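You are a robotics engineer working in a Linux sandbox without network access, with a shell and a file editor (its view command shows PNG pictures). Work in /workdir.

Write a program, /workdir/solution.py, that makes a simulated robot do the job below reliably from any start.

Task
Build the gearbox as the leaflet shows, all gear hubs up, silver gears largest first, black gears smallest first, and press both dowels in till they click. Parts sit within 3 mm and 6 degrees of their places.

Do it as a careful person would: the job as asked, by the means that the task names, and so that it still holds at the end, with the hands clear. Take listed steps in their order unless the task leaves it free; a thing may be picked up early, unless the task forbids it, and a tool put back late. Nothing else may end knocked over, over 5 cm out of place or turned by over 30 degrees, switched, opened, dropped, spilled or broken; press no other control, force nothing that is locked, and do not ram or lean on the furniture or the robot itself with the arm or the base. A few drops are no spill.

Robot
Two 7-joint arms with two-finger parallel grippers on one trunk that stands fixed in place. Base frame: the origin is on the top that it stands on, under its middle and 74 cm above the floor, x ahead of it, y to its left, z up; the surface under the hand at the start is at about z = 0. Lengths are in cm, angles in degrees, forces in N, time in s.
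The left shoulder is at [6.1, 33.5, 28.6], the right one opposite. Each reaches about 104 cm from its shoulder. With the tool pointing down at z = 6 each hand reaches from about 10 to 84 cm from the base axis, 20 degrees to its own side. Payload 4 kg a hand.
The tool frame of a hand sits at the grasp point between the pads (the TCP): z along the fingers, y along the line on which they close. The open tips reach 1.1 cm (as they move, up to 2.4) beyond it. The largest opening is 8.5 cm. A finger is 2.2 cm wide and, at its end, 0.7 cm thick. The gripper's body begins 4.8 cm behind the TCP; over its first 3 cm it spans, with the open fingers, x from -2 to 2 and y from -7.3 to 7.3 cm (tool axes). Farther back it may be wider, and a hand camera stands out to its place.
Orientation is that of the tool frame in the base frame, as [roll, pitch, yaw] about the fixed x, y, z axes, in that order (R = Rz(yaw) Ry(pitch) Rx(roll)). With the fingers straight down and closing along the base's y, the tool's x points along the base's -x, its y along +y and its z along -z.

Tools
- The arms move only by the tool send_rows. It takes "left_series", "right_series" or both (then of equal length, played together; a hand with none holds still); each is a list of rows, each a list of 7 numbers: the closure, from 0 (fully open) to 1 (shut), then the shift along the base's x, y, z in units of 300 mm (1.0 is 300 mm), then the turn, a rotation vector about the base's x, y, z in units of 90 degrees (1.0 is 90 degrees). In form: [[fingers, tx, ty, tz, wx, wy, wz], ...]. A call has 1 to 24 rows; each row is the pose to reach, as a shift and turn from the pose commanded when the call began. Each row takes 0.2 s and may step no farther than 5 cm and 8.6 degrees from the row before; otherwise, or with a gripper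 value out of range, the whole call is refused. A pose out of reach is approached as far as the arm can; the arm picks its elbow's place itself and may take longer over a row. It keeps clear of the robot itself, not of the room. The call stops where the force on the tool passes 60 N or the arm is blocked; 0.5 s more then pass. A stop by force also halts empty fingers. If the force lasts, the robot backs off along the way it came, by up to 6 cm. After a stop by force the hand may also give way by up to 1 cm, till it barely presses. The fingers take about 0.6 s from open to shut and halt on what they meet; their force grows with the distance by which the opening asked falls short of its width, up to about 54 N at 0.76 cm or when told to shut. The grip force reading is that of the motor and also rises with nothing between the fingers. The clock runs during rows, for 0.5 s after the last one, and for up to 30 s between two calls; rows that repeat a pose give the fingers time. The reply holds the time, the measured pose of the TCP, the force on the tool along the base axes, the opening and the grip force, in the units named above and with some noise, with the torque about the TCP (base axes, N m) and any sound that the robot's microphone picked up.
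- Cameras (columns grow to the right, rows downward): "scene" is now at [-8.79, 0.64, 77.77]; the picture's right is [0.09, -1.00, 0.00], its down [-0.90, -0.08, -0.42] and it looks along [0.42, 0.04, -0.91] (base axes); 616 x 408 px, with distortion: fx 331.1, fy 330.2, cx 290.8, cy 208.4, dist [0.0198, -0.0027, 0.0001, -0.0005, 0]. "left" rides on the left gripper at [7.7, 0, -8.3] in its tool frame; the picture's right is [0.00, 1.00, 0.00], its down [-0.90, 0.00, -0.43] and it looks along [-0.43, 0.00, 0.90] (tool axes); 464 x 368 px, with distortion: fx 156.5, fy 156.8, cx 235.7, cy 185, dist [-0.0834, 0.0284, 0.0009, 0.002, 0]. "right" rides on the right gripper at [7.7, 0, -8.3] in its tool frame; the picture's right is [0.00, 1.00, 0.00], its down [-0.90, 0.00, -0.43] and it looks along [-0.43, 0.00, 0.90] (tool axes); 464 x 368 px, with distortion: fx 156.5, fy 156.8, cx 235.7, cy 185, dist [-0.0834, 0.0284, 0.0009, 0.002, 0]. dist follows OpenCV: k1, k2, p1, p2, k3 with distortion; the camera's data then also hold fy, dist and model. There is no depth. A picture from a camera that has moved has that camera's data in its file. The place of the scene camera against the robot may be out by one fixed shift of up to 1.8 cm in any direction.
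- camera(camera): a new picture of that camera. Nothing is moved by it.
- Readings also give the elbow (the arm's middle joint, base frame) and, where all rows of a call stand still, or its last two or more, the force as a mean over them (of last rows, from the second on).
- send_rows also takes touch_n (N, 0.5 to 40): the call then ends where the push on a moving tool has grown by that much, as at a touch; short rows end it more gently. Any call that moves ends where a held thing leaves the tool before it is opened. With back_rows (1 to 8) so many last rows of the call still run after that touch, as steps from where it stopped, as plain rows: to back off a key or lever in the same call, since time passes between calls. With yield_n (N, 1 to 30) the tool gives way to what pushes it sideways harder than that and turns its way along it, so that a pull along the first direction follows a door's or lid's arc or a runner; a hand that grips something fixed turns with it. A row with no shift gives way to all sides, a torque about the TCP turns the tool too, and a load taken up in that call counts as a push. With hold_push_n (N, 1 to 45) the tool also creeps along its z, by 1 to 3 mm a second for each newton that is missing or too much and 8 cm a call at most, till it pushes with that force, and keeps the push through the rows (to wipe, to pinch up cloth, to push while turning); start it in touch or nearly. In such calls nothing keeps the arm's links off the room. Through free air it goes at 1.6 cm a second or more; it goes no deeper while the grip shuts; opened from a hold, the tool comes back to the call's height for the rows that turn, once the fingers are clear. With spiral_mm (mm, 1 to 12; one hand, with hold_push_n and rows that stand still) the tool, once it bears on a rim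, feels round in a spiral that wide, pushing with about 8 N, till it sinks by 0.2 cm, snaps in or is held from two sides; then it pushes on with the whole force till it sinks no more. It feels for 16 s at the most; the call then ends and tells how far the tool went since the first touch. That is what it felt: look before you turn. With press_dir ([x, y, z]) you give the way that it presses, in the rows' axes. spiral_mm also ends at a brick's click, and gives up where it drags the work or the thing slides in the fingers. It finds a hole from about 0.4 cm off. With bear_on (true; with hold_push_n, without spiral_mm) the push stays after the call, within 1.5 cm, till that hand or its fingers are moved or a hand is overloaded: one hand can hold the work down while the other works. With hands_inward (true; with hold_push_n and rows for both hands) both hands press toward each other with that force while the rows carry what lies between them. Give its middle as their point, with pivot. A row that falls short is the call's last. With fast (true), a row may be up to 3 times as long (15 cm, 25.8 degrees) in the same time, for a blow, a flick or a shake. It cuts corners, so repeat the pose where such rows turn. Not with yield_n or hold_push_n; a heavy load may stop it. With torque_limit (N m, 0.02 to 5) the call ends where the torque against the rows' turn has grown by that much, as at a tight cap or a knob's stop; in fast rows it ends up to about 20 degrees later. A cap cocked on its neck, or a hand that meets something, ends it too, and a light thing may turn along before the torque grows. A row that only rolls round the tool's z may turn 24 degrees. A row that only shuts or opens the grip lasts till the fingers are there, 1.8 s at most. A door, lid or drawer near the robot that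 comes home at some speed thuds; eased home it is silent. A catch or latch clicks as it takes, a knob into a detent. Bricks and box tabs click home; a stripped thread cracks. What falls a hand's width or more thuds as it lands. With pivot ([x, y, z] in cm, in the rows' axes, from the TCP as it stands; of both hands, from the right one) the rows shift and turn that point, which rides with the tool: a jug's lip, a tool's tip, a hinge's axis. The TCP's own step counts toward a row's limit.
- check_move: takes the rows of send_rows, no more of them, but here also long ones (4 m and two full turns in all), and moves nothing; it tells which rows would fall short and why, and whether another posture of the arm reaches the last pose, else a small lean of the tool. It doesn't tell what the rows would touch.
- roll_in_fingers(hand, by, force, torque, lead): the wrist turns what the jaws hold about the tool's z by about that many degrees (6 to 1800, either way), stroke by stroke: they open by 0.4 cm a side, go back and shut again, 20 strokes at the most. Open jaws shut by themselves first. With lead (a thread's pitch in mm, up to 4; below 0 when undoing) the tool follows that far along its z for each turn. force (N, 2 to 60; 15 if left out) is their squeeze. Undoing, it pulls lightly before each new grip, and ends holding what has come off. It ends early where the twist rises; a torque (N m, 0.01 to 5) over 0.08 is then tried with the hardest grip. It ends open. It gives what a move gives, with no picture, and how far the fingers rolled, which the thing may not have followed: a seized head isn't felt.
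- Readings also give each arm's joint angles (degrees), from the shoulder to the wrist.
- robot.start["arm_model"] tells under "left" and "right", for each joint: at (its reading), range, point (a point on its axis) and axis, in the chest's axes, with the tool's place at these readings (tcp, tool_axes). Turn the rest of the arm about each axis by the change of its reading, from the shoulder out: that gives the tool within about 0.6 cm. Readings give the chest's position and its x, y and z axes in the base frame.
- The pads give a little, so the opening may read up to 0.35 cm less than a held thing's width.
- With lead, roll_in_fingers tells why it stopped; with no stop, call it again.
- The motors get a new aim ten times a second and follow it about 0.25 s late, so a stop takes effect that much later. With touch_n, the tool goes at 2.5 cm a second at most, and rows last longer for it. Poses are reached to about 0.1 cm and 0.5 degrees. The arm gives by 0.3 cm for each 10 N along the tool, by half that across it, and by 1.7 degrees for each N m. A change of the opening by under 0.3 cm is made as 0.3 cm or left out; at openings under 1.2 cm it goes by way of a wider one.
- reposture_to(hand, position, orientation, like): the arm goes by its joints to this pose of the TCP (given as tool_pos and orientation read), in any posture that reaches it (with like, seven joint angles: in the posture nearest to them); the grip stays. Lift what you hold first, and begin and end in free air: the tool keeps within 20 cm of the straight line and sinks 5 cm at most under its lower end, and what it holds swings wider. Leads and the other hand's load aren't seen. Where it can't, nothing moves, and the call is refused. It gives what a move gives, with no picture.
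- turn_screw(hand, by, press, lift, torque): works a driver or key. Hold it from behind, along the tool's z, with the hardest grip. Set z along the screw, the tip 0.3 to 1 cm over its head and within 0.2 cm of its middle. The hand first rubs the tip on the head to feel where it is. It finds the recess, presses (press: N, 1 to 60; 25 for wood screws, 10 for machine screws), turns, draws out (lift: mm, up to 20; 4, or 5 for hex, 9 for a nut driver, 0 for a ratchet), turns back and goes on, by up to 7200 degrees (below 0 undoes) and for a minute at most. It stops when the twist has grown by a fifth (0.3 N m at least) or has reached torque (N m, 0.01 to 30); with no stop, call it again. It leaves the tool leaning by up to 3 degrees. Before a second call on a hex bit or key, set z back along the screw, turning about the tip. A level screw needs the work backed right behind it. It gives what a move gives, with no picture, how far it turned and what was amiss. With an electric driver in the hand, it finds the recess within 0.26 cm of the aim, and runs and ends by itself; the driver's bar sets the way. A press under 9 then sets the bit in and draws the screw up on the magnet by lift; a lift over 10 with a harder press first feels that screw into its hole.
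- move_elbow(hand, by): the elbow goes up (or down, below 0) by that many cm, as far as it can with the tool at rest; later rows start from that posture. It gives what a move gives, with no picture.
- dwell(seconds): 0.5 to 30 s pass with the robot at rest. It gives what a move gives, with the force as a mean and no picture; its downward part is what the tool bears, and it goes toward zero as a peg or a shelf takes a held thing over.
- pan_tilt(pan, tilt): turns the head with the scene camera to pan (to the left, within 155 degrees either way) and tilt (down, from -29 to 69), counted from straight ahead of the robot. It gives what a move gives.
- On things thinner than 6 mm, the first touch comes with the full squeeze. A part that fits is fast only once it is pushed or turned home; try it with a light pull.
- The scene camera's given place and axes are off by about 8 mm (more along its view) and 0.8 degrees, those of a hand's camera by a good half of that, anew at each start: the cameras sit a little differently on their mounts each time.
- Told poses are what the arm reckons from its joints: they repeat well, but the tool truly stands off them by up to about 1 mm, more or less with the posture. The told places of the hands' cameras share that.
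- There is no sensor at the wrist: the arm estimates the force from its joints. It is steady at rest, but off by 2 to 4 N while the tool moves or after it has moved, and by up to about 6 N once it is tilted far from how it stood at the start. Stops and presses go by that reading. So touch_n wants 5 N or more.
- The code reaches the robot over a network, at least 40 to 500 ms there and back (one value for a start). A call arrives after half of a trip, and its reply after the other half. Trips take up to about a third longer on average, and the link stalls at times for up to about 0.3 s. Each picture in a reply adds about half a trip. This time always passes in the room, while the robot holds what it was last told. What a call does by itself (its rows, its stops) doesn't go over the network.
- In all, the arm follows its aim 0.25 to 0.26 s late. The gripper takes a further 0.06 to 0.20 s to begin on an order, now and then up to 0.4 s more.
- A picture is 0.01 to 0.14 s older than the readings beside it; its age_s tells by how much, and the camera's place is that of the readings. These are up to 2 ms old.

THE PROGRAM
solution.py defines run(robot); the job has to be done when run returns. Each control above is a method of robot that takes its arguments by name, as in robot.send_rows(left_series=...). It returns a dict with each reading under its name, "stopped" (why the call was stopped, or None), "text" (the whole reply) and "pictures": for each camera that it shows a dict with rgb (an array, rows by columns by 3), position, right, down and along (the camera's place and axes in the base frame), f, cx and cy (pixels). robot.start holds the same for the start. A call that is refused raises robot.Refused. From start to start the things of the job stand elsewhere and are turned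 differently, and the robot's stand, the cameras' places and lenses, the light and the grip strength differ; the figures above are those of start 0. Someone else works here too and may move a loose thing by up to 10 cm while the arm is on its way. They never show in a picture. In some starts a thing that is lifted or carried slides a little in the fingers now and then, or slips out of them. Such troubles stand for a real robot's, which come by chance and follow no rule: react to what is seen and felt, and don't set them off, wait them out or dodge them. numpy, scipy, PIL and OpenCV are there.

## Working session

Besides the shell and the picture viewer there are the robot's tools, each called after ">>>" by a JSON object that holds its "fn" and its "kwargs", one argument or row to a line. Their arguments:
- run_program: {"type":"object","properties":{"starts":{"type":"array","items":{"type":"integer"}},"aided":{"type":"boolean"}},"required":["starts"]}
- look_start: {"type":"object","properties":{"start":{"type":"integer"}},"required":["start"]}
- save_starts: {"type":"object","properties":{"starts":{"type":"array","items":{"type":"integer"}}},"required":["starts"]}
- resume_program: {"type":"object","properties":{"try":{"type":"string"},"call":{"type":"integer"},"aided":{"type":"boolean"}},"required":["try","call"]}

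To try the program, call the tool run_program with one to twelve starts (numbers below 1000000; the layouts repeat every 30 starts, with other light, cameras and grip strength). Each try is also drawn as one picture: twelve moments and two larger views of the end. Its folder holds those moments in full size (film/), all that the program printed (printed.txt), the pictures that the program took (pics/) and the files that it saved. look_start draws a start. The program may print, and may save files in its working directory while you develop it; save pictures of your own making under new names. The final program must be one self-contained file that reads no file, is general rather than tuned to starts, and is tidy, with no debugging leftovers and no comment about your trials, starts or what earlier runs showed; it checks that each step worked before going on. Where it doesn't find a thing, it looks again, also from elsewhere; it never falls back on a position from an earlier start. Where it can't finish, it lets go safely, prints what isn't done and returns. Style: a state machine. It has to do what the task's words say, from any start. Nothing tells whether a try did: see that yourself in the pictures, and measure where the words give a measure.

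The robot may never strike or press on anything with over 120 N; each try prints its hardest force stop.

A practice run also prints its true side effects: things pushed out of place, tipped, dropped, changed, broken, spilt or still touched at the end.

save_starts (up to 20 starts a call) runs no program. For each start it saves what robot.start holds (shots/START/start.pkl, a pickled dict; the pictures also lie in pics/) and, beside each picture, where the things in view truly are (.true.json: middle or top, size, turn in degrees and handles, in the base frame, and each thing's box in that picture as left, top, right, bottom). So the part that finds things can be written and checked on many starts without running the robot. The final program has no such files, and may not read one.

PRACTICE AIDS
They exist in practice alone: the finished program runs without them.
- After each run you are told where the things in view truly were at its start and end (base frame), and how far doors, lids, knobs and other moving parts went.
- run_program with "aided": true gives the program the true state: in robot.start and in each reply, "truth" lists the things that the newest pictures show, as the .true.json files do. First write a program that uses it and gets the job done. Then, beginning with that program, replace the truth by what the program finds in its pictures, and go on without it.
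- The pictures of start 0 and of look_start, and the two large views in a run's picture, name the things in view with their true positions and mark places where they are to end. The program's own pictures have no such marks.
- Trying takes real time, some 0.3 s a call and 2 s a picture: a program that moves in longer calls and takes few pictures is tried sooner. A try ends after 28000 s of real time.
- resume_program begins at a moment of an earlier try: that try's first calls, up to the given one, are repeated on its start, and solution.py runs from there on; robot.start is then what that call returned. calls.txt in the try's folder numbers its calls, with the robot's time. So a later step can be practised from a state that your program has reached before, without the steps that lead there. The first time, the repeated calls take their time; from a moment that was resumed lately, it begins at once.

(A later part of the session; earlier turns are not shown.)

```bash
cd /workdir && cat src/c_view.py src/d_arm.py
```

```text
# ---------------------------------------------------------------- pictures

MAT = np.array([0.27, 0.37, 0.29])      # the green mat's colour; every picture is balanced on it
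GLINT = 0.5                             # what is brighter than this is a highlight, and has no edges of its own
MOUNT = np.array([7.7, 0, -8.3])        # about where a hand's camera rides, in the tool's axes


class View:
    """A hand camera's picture, with what is needed to look up points of the room in it."""

    def __init__(self, picture, pose, gap, correction):
        left, _, right = np.linalg.svd(np.array([picture["right"], picture["down"], picture["along"]], float).T)
        self.told = placed(MOUNT, pose), left @ right
        self.focal = np.array([picture["f"], picture["fy"]], float)
        self.middle = np.array([picture["cx"], picture["cy"]], float)
        self.dist = picture["dist"]
        self.pose, self.gap = pose, gap
        rgb = cv2.GaussianBlur(np.asarray(picture["rgb"], np.float32) / 255, (0, 0), 0.6)
        self.grey = rgb.mean(2)
        green = (np.log(rgb + 0.03) @ (-1, 2, -1) > 0.27) & (self.grey > 0.12)
        mat = np.median(rgb[green], 0) if green.sum() > 500 else MAT
        self.colour = (rgb * MAT / mat).astype(np.float32)
        tone = np.log((self.colour + 0.03) / (MAT + 0.03)).astype(np.float32)
        shade = tone.mean(2) - cv2.blur(cv2.morphologyEx(tone.mean(2), cv2.MORPH_CLOSE, np.ones((21, 21))), (5, 5))
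        hue = np.linalg.norm(tone[..., 1:2] - tone[..., ::2], axis=-1) / 0.36
        self.oddness = np.maximum(hue, -1.5 * shade - 0.25)
        dulled = self.colour / np.maximum(self.colour.mean(2, keepdims=True) / GLINT, 1)
        self.features = np.dstack([dulled + 2 * (dulled - dulled.mean(2, keepdims=True)), 0.8 * np.minimum(hue, 0.9)])
        self.correct(correction)

    def correct(self, correction):
        """Moves the camera on its mount by a shift and a turn in its own axes."""
        position, axes = self.told
        self.position, self.axes = position + axes @ correction[:3], axes @ turn(correction[3:])

    def project(self, points):
        local = (np.asarray(points, float) - self.position) @ self.axes
        depth = np.maximum(local[..., 2], 1e-3)
        x, y = np.clip(local[..., 0] / depth, -3, 3), np.clip(local[..., 1] / depth, -3, 3)
        k1, k2, p1, p2, k3 = self.dist
        r2 = x * x + y * y
        radial = 1 + r2 * (k1 + r2 * (k2 + r2 * k3))
        bent = np.stack([x * radial + 2 * p1 * x * y + p2 * (r2 + 2 * x * x),
                         y * radial + 2 * p2 * x * y + p1 * (r2 + 2 * y * y)], -1)
        return bent * self.focal + self.middle

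    def sample(self, image, pixels):
        flat = np.asarray(pixels, np.float32).reshape(-1, 2)
        padded = np.resize(flat, (-(-len(flat) // 256), 256, 2))
        values = cv2.remap(image, padded, None, cv2.INTER_LINEAR, borderMode=cv2.BORDER_REPLICATE)
        return values.reshape(-1, *image.shape[2:])[:len(flat)].reshape(pixels.shape[:-1] + image.shape[2:])

    def in_picture(self, pixels):
        rows, columns = self.grey.shape
        return ((pixels > 3) & (pixels < (columns - 4, rows - 4))).all(-1)

    def beside_hand(self, points):
        """Which points show in the part of the picture that the gripper never covers."""
        pixels = self.project(points)
        x, y = np.moveaxis((pixels - self.middle) / self.focal, -1, 0)
        return self.in_picture(pixels) & (y < 0.1 + 0.45 * np.maximum(np.abs(x) - 0.45 - self.gap / 25, 0))

    def behind_hand(self, points):
        """Which points the gripper hides, or are out of the picture."""
        position, axes = self.pose
        start, eye = (points - position) @ axes, (self.position - position) @ axes
        hidden = ~self.in_picture(self.project(points))
        for corners, half_width in hand_prisms(self.gap):
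            sides = np.roll(corners, -1, 0) - corners
            normals = unit(np.c_[np.zeros(len(sides)), sides[:, 1], -sides[:, 0]])
            limits = (normals[:, 1:] * corners).sum(1)
            normals, limits = np.r_[normals, [[1, 0, 0], [-1, 0, 0]]], np.r_[limits, half_width, half_width] + 0.12
            room, rate = limits - start @ normals.T, (eye - start) @ normals.T
            crossing = room / np.where(np.abs(rate) < 1e-9, 1e-9, rate)
            enters, leaves = np.where(rate < 0, crossing, 0).max(-1), np.where(rate >= 0, crossing, 1).min(-1)
            hidden |= np.maximum(enters, 0) < np.minimum(leaves, 1)
        return hidden

    def cm_per_pixel(self, point):
        return float((point - self.position) @ self.axes[:, 2]) / self.focal[0]


def find_case(view):
    """The case's frame, from the bright rim and the dark rings of its seats, and how well they match."""
    scale, reach = 4, 22
    ground = lattice(np.arange(-5, 75, 1 / scale), np.arange(-50, 50, 1 / scale), [RIM_Z]).reshape(80 * scale, -1, 3)
    image = np.log(view.sample(view.grey, view.project(ground)) + 0.05)
    ridges = np.clip(image - cv2.GaussianBlur(image, (0, 0), 2.5), -0.25, 0.25) * view.beside_hand(ground)

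    def cell(points, yaw):
        turned = np.array(points) @ rot_z(yaw)[:2, :2].T
        return np.round((turned[..., ::-1] + reach) * scale * 16).astype(np.int32)

    best = (-1.0, None)
    for yaw in np.arange(-60, 60, 1.5):
        drawing = np.zeros((2 * reach * scale,) * 2, np.uint8)
        cv2.polylines(drawing, [cell(RIM, yaw)], True, 255, 1, cv2.LINE_AA, 4)
        for middle, darker, brighter in MARKS:
            radius = brighter + 0.3 if brighter > darker else (brighter + darker) / 2
            cv2.circle(drawing, cell(middle[:2], yaw).tolist(), round(radius * scale * 16), 255, 1, cv2.LINE_AA, 4)
        drawing = cv2.GaussianBlur(drawing.astype(np.float32), (0, 0), 0.8)
        drawing -= cv2.GaussianBlur(drawing, (0, 0), 2.5)
        match = cv2.matchTemplate(ridges.astype(np.float32), drawing / drawing.clip(0).sum(), cv2.TM_CCORR)
        _, score, _, (column, row) = cv2.minMaxLoc(match)
        if score > best[0]:
            best = score, Frame(at_height(ground[row, column] + reach, 0), yaw)
    return best


def mark_contrast(view, mark, middles):
    """How clearly the picture shows this mark of the case at each of the middles."""
    _, darker, brighter = mark
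    step = 0.8 * view.cm_per_pixel(middles[0])
    rings = np.stack([circle(r) for r in (darker - step, darker + step, brighter + step, max(brighter - step, 0))])
    grey = view.sample(view.grey, view.project(middles[:, None, None] + rings))
    rise = np.concatenate([grey[:, 0] - grey[:, 1], grey[:, 2] - grey[:, 3]], 1)
    return (rise / np.sqrt(np.abs(rise) + 0.02)).mean(1)


def sight_marks(view, case, reach=1.2):
    """Pairs of a mark's place on the case and its pixel, for the marks that the picture shows clearly."""
    marks = [mark for mark in MARKS if view.beside_hand(case.to_base(mark[0] + circle(mark[1]))).all()]
    shifts = lattice(*[np.arange(-reach, reach + 0.01, 0.1)] * 2, [0])
    total = sum(mark_contrast(view, mark, case.to_base(mark[0]) + shifts) for mark in marks)
    sights = []
    for mark in marks:
        middle = case.to_base(mark[0]) + shifts[np.argmax(total)]
        for step in (0.06, 0.012):
            middles = middle + lattice(*[np.arange(-6, 7) * step] * 2, [0])
            contrast = mark_contrast(view, mark, middles)
            middle = middles[np.argmax(contrast)]
        if contrast.max() > 0.1:
            sights.append((mark[0], view.project(middle)))
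    return sights


def calibrate(views, case, correction):
    """Fits the case's frame and the camera's true seat on its mount; also gives the typical miss in pixels."""
    sights = [(view, *map(np.array, zip(*found))) for view in views if len(found := sight_marks(view, case)) > 3]
    if len(sights) < 3:
        return case, correction, math.inf

    def misses(x):
        for view in views:
            view.correct(x[3:])
        frame = Frame(at_height(x, 0), x[2])
        return np.concatenate([view.project(frame.to_base(places)) - pixels for view, places, pixels in sights]).ravel()

    x = least_squares(lambda x: np.r_[misses(x) / 0.4, x[3:] / 0.5], np.r_[case.origin[:2], case.yaw, correction],
                      loss="soft_l1").x
    return Frame(at_height(x, 0), x[2]), x[3:], float(np.median(np.abs(misses(x))))


def pattern_match(view, part, lines, is_edge, width):
    """How well a pattern (..., line, point, 3) lies on the picture: the colour changes across edges, and only there."""
    pixels = view.project(lines)
    along = unit(np.gradient(pixels, axis=-2))
    step = width * np.stack([along[..., 1], -along[..., 0]], -1)
    change = (view.sample(view.features, pixels + step) - view.sample(view.features, pixels - step)).mean(-2)
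    strength = np.linalg.norm(change[..., :4 if part.is_lying_shaft else 3], axis=-1)
    strength = np.nan_to_num(strength / (strength + 0.25), nan=0.25)
    clutter = np.maximum(strength[..., ~is_edge] - 0.12, 0).sum(-1) / max((~is_edge).sum(), 4)
    return strength[..., is_edge].mean(-1) - 1.2 * clutter


def fit(part, views, freedoms, hidden=None):
    """The part shifted and turned till its edges lie on those in the pictures, and how well they then match.

    Each freedom is a shift and a turn (six numbers): the most by which the part may be off in that way.
    """
    freedoms, score = np.array(freedoms, float), 0.0
    pixel = min(view.cm_per_pixel(part.middle) for view in views)
    lever = math.hypot(part.kind.length / 2, part.kind.radius)
    spans = np.linalg.norm(freedoms.reshape(-1, 2, 3), axis=2) @ (1, math.radians(lever)) / pixel
    most = {1: 40, 2: 14, 3: 6}.get(len(freedoms), 2)
    while True:
        counts = np.clip(np.ceil(spans), 3 if most > 2 else 2, most)
        moves = lattice(*[np.arange(-n, n + 1) / n for n in counts]) @ freedoms
        rotations, total, count = turn(moves[:, 3:]), 0, 0
        for view in views:
            lines, is_edge = part.pattern(view.position)
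            showing = ~(view.behind_hand(lines) | (hidden is not None and hidden(lines, view.position))).any(1)
            lines, is_edge = lines[showing], is_edge[showing]
            if is_edge.any():
                turned = (lines - part.middle).reshape(-1, 3) @ rotations.transpose(0, 2, 1)
                moved = (turned + part.middle + moves[:, None, :3]).reshape(len(moves), *lines.shape)
                width = max(1.0, 0.7 * (spans / counts).max())
                total += is_edge.sum() * pattern_match(view, part, moved, is_edge, width)
                count += is_edge.sum()
        if count < 5:
            return part, 0.0
        best = np.argmax(total)
        part, score = part.moved(moves[best, :3], rotations[best]), float(total[best] / count)
        if (spans / counts).max() < 0.2:
            return part, score
        shrink = np.minimum(1.3 / counts, 0.6)
        freedoms, spans = freedoms * shrink[:, None], spans * shrink


def slide(direction, by):
    return np.r_[np.array(direction) * by, 0, 0, 0]


def swivel(axis, by):
    return np.r_[0, 0, 0, np.array(axis) * by]


def on_table(by):
    return [slide((1, 0, 0), by), slide((0, 1, 0), by)]


def out_of_place(part, view):
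    """Whether the holding hand's picture shows the part clearly off the place where it should be."""
    closing = view.pose[1][:, 1]
    aside = np.cross(closing, unit(part.middle - view.position))
    swinging = part.kind.form == "shaft"
    near = fit(part, [view], [slide(aside, 0.2)] + [swivel(closing, 1)] * swinging)[1]
    far = fit(part, [view], [slide(aside, 1.2)] + [swivel(closing, 12)] * swinging)[1]
    return far > near + 0.03


def collar_showing(part, view):
    """How clearly something stands out from a shaft's outline where its collar should be; this tells its ends apart."""
    (_, bottom), (radius, top) = part.kind.discs[:2]
    heights = np.array([bottom - 0.6, (bottom + top) / 2, top + 0.6])[:, None] + np.linspace(-0.3, 0.3, 7)
    aside = part.across(view.position - part.middle)[1] * (radius + 0.8) / 2
    points = np.stack([part.at(heights[..., None]) + side * aside for side in (-1, 1)], 1)
    below, on, above = view.sample(view.features, view.project(points))
    contrast = np.minimum(np.linalg.norm(on - below, axis=-1), np.linalg.norm(on - above, axis=-1))
    return float((np.minimum(contrast, 0.4) * ~view.behind_hand(points).any(0)).mean(0).max())


def gauge(part, view):
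    """A held shaft's true place, from the holding hand's picture while its foot touches the table."""
    closing = view.pose[1][:, 1]
    along = np.cross(UP, closing)
    return fit(part.moved(-UP * part.foot[2]), [view], [slide(along, 1.5), swivel(closing, 14)])[0]
# ---------------------------------------------------------------- arms

# Points of a hand, and how far each has to stay from the upright bases of the arms.
KEEP_OFF = [((0, 0, 0), 9.0), ((0, 0, -9), 14.0), ((7, 0, -13), 14.0), ((0, 0, -30), 18.0)]
LONGEST_ROW = (4.5, 8.4)    # its shift and its turn


class Mishap(Exception):
    """A step did not go as planned."""


class Dropped(Mishap):
    """The part has left the fingers."""


class Arm:
    """One arm with its gripper and camera. A pose is a pair of the grasp point and the tool's axes."""

    def __init__(self, robot, side):
        self.robot, self.side = robot, side
        self.sign = 1 if side == "left" else -1
        self.shoulder = np.array([6.1, 33.4 * self.sign, 28.6])
        self.correction = np.zeros(6)
        self.other = self.case = None
        self.closure = 0.0
        self.loaded = False
        self.read(robot.start)
        self.aim = self.pose

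    def read(self, reply):
        def value(name):
            return reply[f"{self.side}_{name}"]
        self.position = np.array(value("tool_pos"), float)
        self.axes = Rotation.from_euler("xyz", value("orientation"), degrees=True).as_matrix()
        self.pose = self.position, self.axes
        self.force = np.array(value("ft_force"), float)
        self.gap = value("finger_gap")
        self.angles = value("joint angles")
        self.text = reply.get("text") or ""

    def look(self):
        return View(self.robot.camera(camera=self.side)["pictures"][self.side], self.pose, self.gap, self.correction)

    def joints(self, pose):
        """The joint angles for a pose with the elbow on top, or None where it is out of reach."""
        upper, fore = 42.1, 31.4
        wrist = pose[0] - 30.95 * pose[1][:, 2] - self.shoulder
        bend = (wrist @ wrist - upper ** 2 - fore ** 2) / (2 * upper * fore)
        if abs(bend) > 1:
            return None
        elbow = math.acos(bend)
        lift = (math.atan2(math.hypot(wrist[0], wrist[1]), wrist[2])
                - math.atan2(fore * math.sin(elbow), upper + fore * bend))
        hand = (rot_z(heading(wrist)) @ rot_y(math.degrees(lift + elbow))).T @ pose[1] @ rot_z(180)
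        return np.array([-self.sign * heading(wrist), math.degrees(lift), 0, math.degrees(elbow),
                         self.sign * heading(hand[:, 2]), math.degrees(math.acos(np.clip(hand[2, 2], -1, 1))),
                         self.sign * heading((-hand[2, 0], hand[2, 1]))])

    def strain(self, pose):
        """How near a pose is to the joints' ends or to a shoulder: 0 at ease, 1 or more out of bounds."""
        angles = self.joints(pose)
        if angles is None:
            return math.inf
        nearness = max(room / apart(placed(np.array(point), pose), arm.shoulder)
                       for point, room in KEEP_OFF for arm in (self, self.other))
        return max(abs(angles[0]) / 150, abs(angles[3] - 84) / 57, abs(angles[4]) / 130, abs(angles[5] - 64) / 46,
                   abs(angles[6]) / 145, nearness)

    def effort(self, *poses):
        """A cost for the most strained of the poses."""
        strain = max(map(self.strain, poses))
        return math.inf if strain >= 1 else 45 * max(strain - 0.78, 0) ** 2 + 0.5 * strain

    def trespass(self, point):
        """A cost for working on the other arm's side of the table."""
        return 0.05 * max(-self.sign * point[1], 0)

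    def follow(self, path, hold=1, **options):
        """Goes through the poses; True where a touch or a search ended the move."""
        path = list(path) + [path[-1]] * hold
        while path:
            (position, axes), rows, last, rest = self.aim, [], np.zeros(6), list(path)
            while rest and len(rows) < 24 and np.linalg.norm(last[3:]) < 150:
                row = np.r_[rest[0][0] - position, Rotation.from_matrix(rest[0][1] @ axes.T).as_rotvec(degrees=True)]
                steps = math.ceil(max(np.linalg.norm((row - last).reshape(2, 3), axis=1) / LONGEST_ROW))
                if steps > 1:
                    row = last + (row - last) / steps
                else:
                    rest.pop(0)
                rows.append([self.closure, *map(float, row[:3] / 30), *map(float, row[3:] / 90)])
                last = row
            self.aim = position + last[:3], turn(last[3:]) @ axes
            reply = self.robot.send_rows(**{f"{self.side}_series": rows}, **options)
            if self.take_in(reply, feeling=bool(options)):
                return True
            if not reply["stopped"]:
                path = rest
        return False

    def take_in(self, reply, feeling):
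        """Reads the reply to a move and raises what went wrong in it; True where it has ended the move."""
        self.read(reply)
        stopped, short = reply["stopped"], "out of reach" in self.text
        if short or stopped and "row's line" not in self.text:
            self.other.read(reply)
            self.aim, self.other.aim = self.pose, self.other.pose
        if self.loaded and (self.gap < 0.5 or "left the tool" in self.text):
            self.loaded = False
            raise Dropped("it slipped out of the fingers")
        if "left the tool" in self.text:
            return False    # empty fingers have come off something that they had wedged on
        if short or stopped and not feeling:
            raise Mishap(f"the {self.side} arm stopped short: {stopped or 'out of reach'}")
        return bool(stopped)

    def go(self, pose, hold=1):
        self.follow([pose], hold)

    def shift(self, by, hold=1):
        self.go((self.aim[0] + by, self.aim[1]), hold)

    def rise_to(self, z):
        self.shift(UP * max(z - self.aim[0][2], 0))

    def settle(self, path):
        """Goes through poses to rest at the last one, in free air; a miss there means that the aim was misjudged."""
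        self.follow(path, hold=3)
        if np.linalg.norm(self.position - self.aim[0]) > 0.17:
            self.aim = self.position, self.aim[1]
            self.follow(path[-1:], hold=3)

    def feel(self, goal, touch):
        """Goes straight to a position; True where a touch of that force ended the move."""
        start, axes = self.aim
        if not self.follow([(goal, axes)], hold=2, touch_n=touch):
            return False
        way = unit(goal - start)
        self.aim = start + way * ((self.position - start) @ way), axes
        return True

    def feel_down(self, z, touch):
        return self.feel(at_height(self.aim[0], z), touch)

    def feel_round(self):
        """Searches in a spiral till what it holds sinks in."""
        self.follow([self.aim], hold=3, hold_push_n=10, spiral_mm=5, press_dir=[0, 0, -1])
        self.aim = self.pose

    def grip(self, gap):
        """Sets the opening; 0 is the hardest grip."""
        self.loaded = False
        self.closure = float(np.clip(1 - gap / WIDEST, 0, 1))
        self.go(self.aim, hold=2)

    def polar(self, pose):
        """A pose as its bearing and distance from the shoulder, its height, and the hand's twist, lean and roll."""
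        position, axes = pose
        bearing, yaw = heading(position - self.shoulder), heading((axes[1, 1], -axes[0, 1]))
        roll = math.degrees(math.asin(axes[2, 1]))
        along = rot_x(-roll) @ rot_z(-yaw) @ axes[:, 2]
        return np.array([bearing, apart(position, self.shoulder), position[2], wrap(yaw - bearing + 180),
                         heading((-along[2], along[0])), roll])

    def arc(self, start, end, bulge=0.0, haste=0.0, fineness=1):
        """Poses from one to another that swing round the shoulder, so that the wrist never winds up.

        The way bulges outward by so much, and with haste the hand takes on its new lean earlier.
        """
        a, b = self.polar(start), self.polar(end)
        d = b - a
        length = np.linalg.norm([math.radians(d[0]) * max(a[1], b[1]), abs(d[1]) + 2 * abs(bulge), d[2]])
        rows = math.ceil(max(1, length / 3.5, math.hypot(d[0] + d[3], d[4], d[5]) / 7.5))
        shares = np.linspace(0, 1, fineness * rows + 1)
        steps = a + np.outer(shares, d) + np.outer(np.sin(np.pi * shares), (0, bulge, 0, 0, haste * d[4], 0))
        return [(at_height(self.shoulder + rot_z(bearing)[:, 0] * distance, z), facing(twist + bearing - 180, *tilt))
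                for bearing, distance, z, twist, *tilt in steps]

    def reposture(self, pose):
        """Goes to a pose by the joints and puts the elbow on top."""
        orientation = Rotation.from_matrix(pose[1]).as_euler("xyz", degrees=True)
        self.read(self.robot.reposture_to(hand=self.side, position=pose[0].tolist(), orientation=orientation.tolist(),
                                          like=self.joints(pose).tolist()))
        self.aim = self.pose

    def raise_elbow(self):
        if abs(self.angles[2]) > 35:
            self.read(self.robot.move_elbow(hand=self.side, by=20))

    def station(self, x, y, z, yaw, lean=0):
        """A pose given for the left arm, mirrored for the right one."""
        return np.array([x, y * self.sign, z], float), facing(yaw * self.sign, lean)
```

```bash
cd /workdir && sed -n 1,300p src/e_room.py
```

```text
# ---------------------------------------------------------------- the table

CELL, CORNER = 0.2, np.array([-12.0, -80.0])
GRID = lattice(CORNER[0] + CELL * np.arange(480), CORNER[1] + CELL * np.arange(800), [0]).reshape(480, 800, 3)
TALL = 27.0
# Brightness, red over green and green over blue (as logarithms, balanced on the mat), and how much these vary.
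TINTS = {"silver": ((-0.7, 0.0, 0.07), (0.45, 0.06, 0.08)), "black": ((-1.65, -0.03, 0.05), (0.55, 0.07, 0.12)),
         "brass": ((-1.1, 0.25, 0.75), (0.4, 0.12, 0.2)), "orange": ((-0.95, 0.45, 0.24), (0.35, 0.16, 0.15))}
# The side of an upright shaft mirrors the table, which shifts its tint by so much.
MIRRORING = {"silver": (-0.7, 0.05, 0.19), "black": (-0.45, -0.05, 0.05), "brass": (-0.75, -0.05, 0.28)}


def cells(points):
    index = np.round((points[..., :2] - CORNER) / CELL).astype(int)
    return np.clip(index[..., 0], 0, GRID.shape[0] - 1), np.clip(index[..., 1], 0, GRID.shape[1] - 1)


def footprint(frame, outline):
    corners = frame.to_base([(x, y, 0) for x, y, *_ in outline])
    drawn = np.round((corners[:, :2] - CORNER)[:, ::-1] / CELL * 16).astype(np.int32)
    return cv2.fillPoly(np.zeros(GRID.shape[:2], np.uint8), [drawn], 1, shift=4)


def disc(radius):
    reach = np.arange(-round(radius / CELL), round(radius / CELL) + 1) * CELL
    return (np.hypot(*np.meshgrid(reach, reach)) < radius + CELL / 2).astype(np.uint8)


def rectangle(length, width):
    return [(x * length / 2, y * width / 2) for x, y in ((-1, -1), (1, -1), (1, 1), (-1, 1))]


def section(views, z):
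    """For each cell at this height, the least unlikeness to the mat that any picture shows."""
    least = np.full(GRID.shape[:2], 9, np.float32)
    for view in views:
        near = np.linalg.norm(GRID + UP * z - view.position, axis=-1) < 48
        points = GRID[near] + UP * z
        values = view.sample(view.oddness, view.project(points))
        least[near] = np.minimum(least[near], np.where(view.beside_hand(points), values, 9))
    return least


def find_rack(views):
    """The wooden rack's frame, or None."""
    solid = cv2.resize((section(views, RACK_SIZE[2]) > 0.4).astype(np.float32), None, fx=0.5, fy=0.5,
                       interpolation=cv2.INTER_AREA)
    around = lattice(*[np.arange(-32, 33) * 2 * CELL] * 2, [0]).reshape(65, 65, 3)
    best = (0.6, None)
    for yaw in range(0, 180, 2):
        outside = (np.abs(around @ rot_z(yaw))[..., :2] - np.array(RACK_SIZE[:2]) / 2).max(-1)
        inner, outer = (-1.2 < outside) & (outside < 0), (0 < outside) & (outside < 1.2)
        match = cv2.matchTemplate(solid, (inner / inner.sum() - outer / outer.sum()).astype(np.float32), cv2.TM_CCORR)
        _, score, _, (column, row) = cv2.minMaxLoc(match)
        if score > best[0]:
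            best = score, Frame(GRID[2 * (row + 32), 2 * (column + 32)] + (CELL / 2, CELL / 2, 0), yaw)
    return best[1]


def face_points(part, eye):
    """Points on the part at which the eye sees its own colour."""
    kind = part.kind
    if kind.form == "shaft" or kind.form == "dowel" and abs(part.axis[2]) < 0.8:
        return np.array([part.at(height) for height in np.linspace(0.2, 0.95, 12) * kind.length])
    radii = (0.48,) if kind.is_rod else (0.95, max(kind.radius - 0.5, 1.1))
    height = kind.discs[0][1] * ((eye - part.middle) @ part.axis > 0)
    face = np.concatenate([circle(radius, height) for radius in radii])
    return part.foot + face @ np.array([*part.across(UP), part.axis])


def tone(part, view, shifts=np.zeros(3)):
    """The logarithm of the colour that a picture shows at the part's place, or at each of some shifted places."""
    points = face_points(part, view.position - shifts.reshape(-1, 3).mean(0)) + shifts[..., None, :]
    return np.log(np.median(view.sample(view.colour, view.project(points)), -2) + 0.02)


def off_tone(part, tones):
    """How far tones are from that of the part's kind; 0 where they may well be that."""
    due, spread = TINTS[part.kind.colour]
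    off = tones @ np.array([(1 / 3, 1, 0), (1 / 3, -1, 1), (1 / 3, 0, -1)]) - due
    if part.kind.form == "shaft":
        off -= np.array(MIRRORING[part.kind.colour]) * part.axis[2] ** 2
    return np.linalg.norm(np.maximum(np.abs(off) - spread, 0) / (0.6, 0.15, 0.15), axis=-1)


def off_colour(part, views):
    return float(off_tone(part, np.median([tone(part, view) for view in views], 0)))


def mat_showing(part, views, around=np.zeros((1, 3))):
    """The share of the part's place, or of the places around it, at which some picture shows the bare mat."""
    points = face_points(part, part.middle + 50 * UP)[:, None] + around
    return float(np.any([(view.sample(view.oddness, view.project(points)) < 0.27) & ~view.behind_hand(points)
                         for view in views], 0).mean())


def freedoms_of(part, by, propped=False):
    """The ways in which a part at rest may be off its guessed place; one that is propped up may also be aslant."""
    on_end, angle = abs(part.axis[2]) > 0.97, 40 / part.kind.length + 2
    if propped:
        return on_table(by / 2) + [slide(UP, 0.4)] + [swivel(axis, min(angle, 15)) for axis in part.across(UP)]
    return on_table(by) + ([] if on_end else [swivel(UP, angle)])


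def nearest_views(views, part, floor, count):
    """The nearest of the pictures that show all of a part, and of those first the ones with nothing in front of it."""
    points = np.array([part.at(share * part.kind.length) for share in (0.1, 0.5, 0.9)])
    showing = [view for view in views if view.beside_hand(points).all()]
    return sorted(showing, key=lambda view: np.linalg.norm(view.position - part.middle)
                  + 15 * floor.hides(points, view.position).sum())[:count]


def attitudes(kind, aslant):
    """The axes that a part can have when it rests level, or when it leans on something."""
    step = min(math.degrees(0.4 / max(kind.length / 2, kind.radius)), 15) * (1 + aslant)
    tilts = np.arange(step, 180 - step / 2, step) if aslant else [0, 180] + [90 - kind.lying_slope] * kind.is_rod
    axes = [(rot_z(yaw) @ rot_y(tilt))[:, 2] for tilt in tilts
            for yaw in np.linspace(0, 360, 1 + round(360 / step * math.sin(math.radians(tilt))), endpoint=False)]
    return [axis for axis in axes if not kind.is_even or axis @ (0, 1e-3, 1) >= 0]


def oddity(part):
    """A cost for an attitude in which a part is seldom found."""
    return (0.15 if part.kind.form == "dowel" else 0.06 * (part.kind.length > 8)) * part.axis[2] ** 2


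class Room:
    """What stands where on the table, as a survey has shown it and as the work has changed it since."""

    def __init__(self, views, case, fitted):
        self.views, self.case, self.fitted = views, case, fitted
        self.rack, self.inside = find_rack(views), cv2.dilate(footprint(case, RIM), disc(0.6)) > 0
        low, middle, self.high = ((section(views, z) > 0.27).astype(np.uint8) for z in (1.0, 1.9, 8.0))
        self.solid = low | middle
        self.built = self.fixed = self.known_heights()
        self.loose = []

    def known_heights(self):
        """The heights of the case, the rack and the robot's own stand."""
        case, rim = self.case, footprint(self.case, RIM)
        seats, bosses = list(PLACES.values())[:3], list(PLACES.values())[3:]
        crank, bore = (footprint(case, circle(radius) + (*CRANK, 0)) for radius in (2.85, 1.1))
        layers = [(footprint(case, PLATE), PLATE_Z), (rim, FLOOR_Z), (crank - bore, CRANK_Z),
                  (cv2.morphologyEx(rim, cv2.MORPH_GRADIENT, disc(0.25)), RIM_Z),
                  (rim & (np.abs(case.to_local(GRID)[..., 1] - 7.2) < 0.3), RIM_Z)]
        rounds = (BOLTS, 0.68, 1.4), (LUGS, 0.68, RIM_Z), (seats, 1.75, SEAT_Z), (bosses, 1.04, BOSS_Z)
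        layers += [(footprint(case, circle(radius) + (*middle, 0)), z) for places, radius, z in rounds
                   for middle in places]
        layers += [(footprint(Frame(np.array([6.0, y, 0]), 0), circle(4.8)), TALL) for y in (-33, 33)]
        layers.append((footprint(Frame(np.array([-3.0, 0, 0]), 0), rectangle(14, 7)), TALL))
        if self.rack:
            layers.append((footprint(self.rack, rectangle(*RACK_SIZE[:2])), RACK_SIZE[2]))
        heights = np.max([mask * z for mask, z in layers], 0).astype(np.float32)
        for hole in self.holes():
            heights[footprint(Frame(hole, 0), circle(0.9)) > 0] = hole[2]
        return heights

    def holes(self):
        """The bottoms of the rack's holes."""
        return [self.rack.to_base((x, 0, 0.7)) for x in (-8, -3, 3, 8) if self.rack]

    def unexplained(self, margin=0.4):
        """The cells that are not mat, case, rack or a known part: of bulky things, of tall ones near them, and all."""
        known = self.heights(floor=self.built).bare
        rest = self.solid & ~cv2.dilate(((known > 0) & (known < TALL)).astype(np.uint8), disc(margin))
        bulky = cv2.morphologyEx(rest, cv2.MORPH_OPEN, np.ones((25, 25), np.uint8))
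        tall = cv2.morphologyEx(rest & self.high, cv2.MORPH_OPEN, disc(1.2)) & cv2.dilate(bulky, disc(7))
        rest = cv2.morphologyEx(rest, cv2.MORPH_OPEN, np.ones((2, 2), np.uint8))
        return cv2.dilate(bulky, disc(0.4)), cv2.dilate(tall, disc(1.0)), rest

    def map_bulk(self):
        """Adds the bulky things to the fixed heights; beyond the case, the leaflet leans back and the rest is tall."""
        behind_arms = (GRID[..., 0] < 14) & (np.abs(GRID[..., 1]) > 15)
        bulky, local = np.any(self.unexplained()[:2], 0) & ~behind_arms, self.case.to_local(GRID)
        beyond = bulky & (local[..., 0] > 10) & (np.abs(local[..., 1]) < 58)
        leaflet = beyond & beyond[GRID[:, 0, 0] < self.case.origin[0] + 30].any(0) & (np.abs(local[..., 1] - 4) < 32)
        heights = np.where(beyond, TALL, 4.0 * bulky)
        heights[leaflet] = np.minimum(1.8 * CELL * np.cumsum(leaflet, 0), TALL)[leaflet]
        self.fixed = np.maximum(heights, self.built).astype(np.float32)

    def pare_bulk(self):
        """Takes back some of the margin around the bulky things."""
        self.fixed = np.maximum(cv2.erode(self.fixed, disc(0.4)), self.built)

    def ring_guesses(self, kinds):
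        """For each round thing on the mat, the ways in which a kind could be lying there and how ill its size fits."""
        bulky, _, rest = self.unexplained()
        rest = cv2.morphologyEx(rest & ~bulky, cv2.MORPH_CLOSE, disc(0.2))
        for outline in cv2.findContours(rest, cv2.RETR_EXTERNAL, cv2.CHAIN_APPROX_SIMPLE)[0]:
            cv2.fillPoly(rest, [outline], 1)
        while True:
            _, radius, _, (column, row) = cv2.minMaxLoc(cv2.distanceTransform(rest, cv2.DIST_L2, 0) * CELL)
            if radius < 1.15:
                return
            cv2.circle(rest, (column, row), round((radius + 0.35) / CELL), 0, -1)
            yield [(standing(kind, GRID[row, column]), 0.3 * max(abs(radius - 0.1 - kind.radius) - 0.1, 0))
                   for kind in kinds if abs(kind.radius - radius) < 0.8]

    def rod_guesses(self, kinds):
        """The same for the other small things on the mat, and for the rack's holes."""
        bulky, tall, rest = self.unexplained()
        count, labels = cv2.connectedComponents(cv2.morphologyEx(rest & ~bulky & ~tall, cv2.MORPH_CLOSE, disc(0.2)))
        for points in (GRID[labels == label] for label in range(1, count)):
            if len(points) * CELL ** 2 < 0.4:
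                continue
            along = np.linalg.svd(points - points.mean(0), full_matrices=False)[2][0]
            reach = (points - points.mean(0)) @ along
            middle, length = points.mean(0) + along * (reach.min() + reach.max()) / 2, np.ptp(reach)
            turns = {"shaft": (0, 180), "dowel": (0, 30, 60, 90, 120, 150)}
            upright = [standing(kind, middle) for kind in kinds if length < 3.2]
            yield ([(lying(kind, middle, heading(along) + by), 0.02 * abs(kind.length - length))
                    for kind in kinds if abs(kind.length - length) < 2.2 for by in turns[kind.form]]
                   + [(part, min(oddity(part), 0.06)) for part in upright])
        for hole in self.holes():
            yield [(standing(kind, hole), 0.0) for kind in kinds if kind.form == "shaft"]

    def judge(self, guess, floor, propped=False):
        """The guess fitted to the pictures, and how badly it matches them."""
        views = nearest_views(self.views, guess, floor, 5)
        if not views:
            return guess, math.inf
        part, score = fit(guess, views[:3], freedoms_of(guess, 0.8, propped), floor.hides)
        if propped:
            part, score = fit(part, views[:4], freedoms_of(part, 0.8, propped), floor.hides)
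        views = nearest_views(self.views, part, floor, 5) or views
        score *= min(sum(not floor.hides(part.middle, view.position) for view in views) / 2.3, 1)
        if part.is_lying_shaft:
            score += 0.6 * np.mean([collar_showing(part, view) for view in views[:3]]) - 0.1
        bare = mat_showing(part, views)
        if part.kind.form == "shaft" and part.is_flat and bare < 0.1:
            score += 0.2 * mat_showing(part, views, around=circle(1.7, 0, 8)) ** 2
        return part, 0.22 * off_colour(part, views[:3]) + 0.4 * bare + 0.6 * floor.sunk(part) - score

    def assign(self, kinds, guessing, distrusted):
        """Decides which of the things seen is which part."""
        things, floor = [], self.heights(floor=self.built)
        for guesses in guessing({replace(kind, place="") for kind in kinds}):
            best = {}
            for guess, misfit in guesses:
                part, cost = self.judge(guess, floor)
                cost += any(part.is_like(other, within=1.0) for other in distrusted)
                if cost + misfit < best.get(part.kind.name, (None, 0.0))[1]:
                    best[part.kind.name] = part, cost + misfit
            things += [best] * bool(best)
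        likeliest = [min(thing.values(), key=lambda option: option[1]) for thing in things]
        things = [thing for thing, (part, cost) in zip(things, likeliest) if not any(
            less < cost and apart(part.middle, rival.middle) < rival.kind.radius + 0.3 for rival, less in likeliest)]
        costs = np.array([[thing.get(kind.name, (None, 0.0))[1] for thing in things] + [0.0] for kind in kinds])
        self.loose += [replace(things[j][kinds[i].name][0], kind=kinds[i])
                       for i, j in zip(*linear_sum_assignment(costs)) if costs[i, j] < -0.2]

    def find_parts(self, kinds, distrusted=()):
        for rods, guessing in ((False, self.ring_guesses), (True, self.rod_guesses)):
            if group := [kind for kind in kinds if kind.is_rod == rods]:
                self.assign(group, guessing, distrusted)
        self.map_bulk()

    def doubts(self, kind, floor):
        """For each cell, how unlikely it is to hide a part that does not show as a thing by itself."""
        bulky, tall, rest = self.unexplained(margin=0.2)
        odd = cv2.morphologyEx(rest & ~bulky & ~tall, cv2.MORPH_OPEN, np.ones((2, 2), np.uint8))
        places = [(cv2.dilate(odd, disc(max(kind.length / 3, kind.radius))), 0.0), (tall & ~bulky, 0.1),
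                  (self.built == np.float32(PLATE_Z), 0.0), ((floor.bare > 0) & (floor.bare < 3) & ~self.inside, 0.15)]
        doubts = np.min([np.where(mask, doubt, math.inf) for mask, doubt in places], 0)
        out_of_reach = (np.abs(GRID[..., :2] - (30, 0)) > (36, 64)).any(-1)
        doubts[out_of_reach | (cv2.erode(self.solid, disc(0.2)) == 0)] = math.inf
        return doubts

    def scan(self, kind, aslant, floor, doubts):
        """The part laid in every way on whatever is at the likely cells, with how ill it matches the pictures there."""
        every = 1 if kind.form == "dowel" and not aslant else 2
        spots = GRID[::every, ::every][doubts[::every, ::every] < math.inf]
        patches = np.floor(spots / 7) @ (100, 1, 0)
        for here in (spots[patches == patch] for patch in np.unique(patches)):
            views = [view for view in self.views if view.beside_hand(here.mean(0) + UP * 2)]
            views = sorted(views, key=lambda view: np.linalg.norm(view.position - here.mean(0)))[:10]
            for axis in attitudes(kind, aslant):
                shape = Part(kind, -axis * kind.length / 2, axis)
                skin = shape.skin(0.6) * (0.8, 0.8, 1)
                under = cells(here[:, None] + skin)
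                middles = here + UP * (floor.bare[under] - skin[:, 2]).max(1, keepdims=True)
                middles = middles[(self.solid[under].mean(1) > 0.6) & (middles[:, 2] + skin[:, 2].min() < 3)
                                  & (np.ptp(floor.bare[under], axis=1) >= 0.3 * aslant)]
                total, count = np.zeros((2, len(middles)))
                for view in views:
                    showing = (count < 3) & view.beside_hand(middles) & ~floor.hides(middles - UP * 0.3, view.position)
                    if showing.any():
                        lines, is_edge = shape.pattern(view.position - middles[showing].mean(0))
                        lines = lines[:, 1::2] + middles[showing, None, None]
                        total[showing] += (pattern_match(view, shape, lines, is_edge, 0.5 + every / 2)
                                           - 0.22 * off_tone(shape, tone(shape, view, middles[showing])))
                        count += showing
                costs = doubts[cells(middles)] + oddity(shape) - total / (count + 0.3)
                yield from ((costs[i], shape.moved(middles[i])) for i in np.argsort(costs)[:8])

    def suspects(self, kind):
        """Where a part may be that rests on or against something else."""
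        floor = self.heights(floor=self.built)
        doubts = self.doubts(kind, floor)
        for aslant in (False, True):
```

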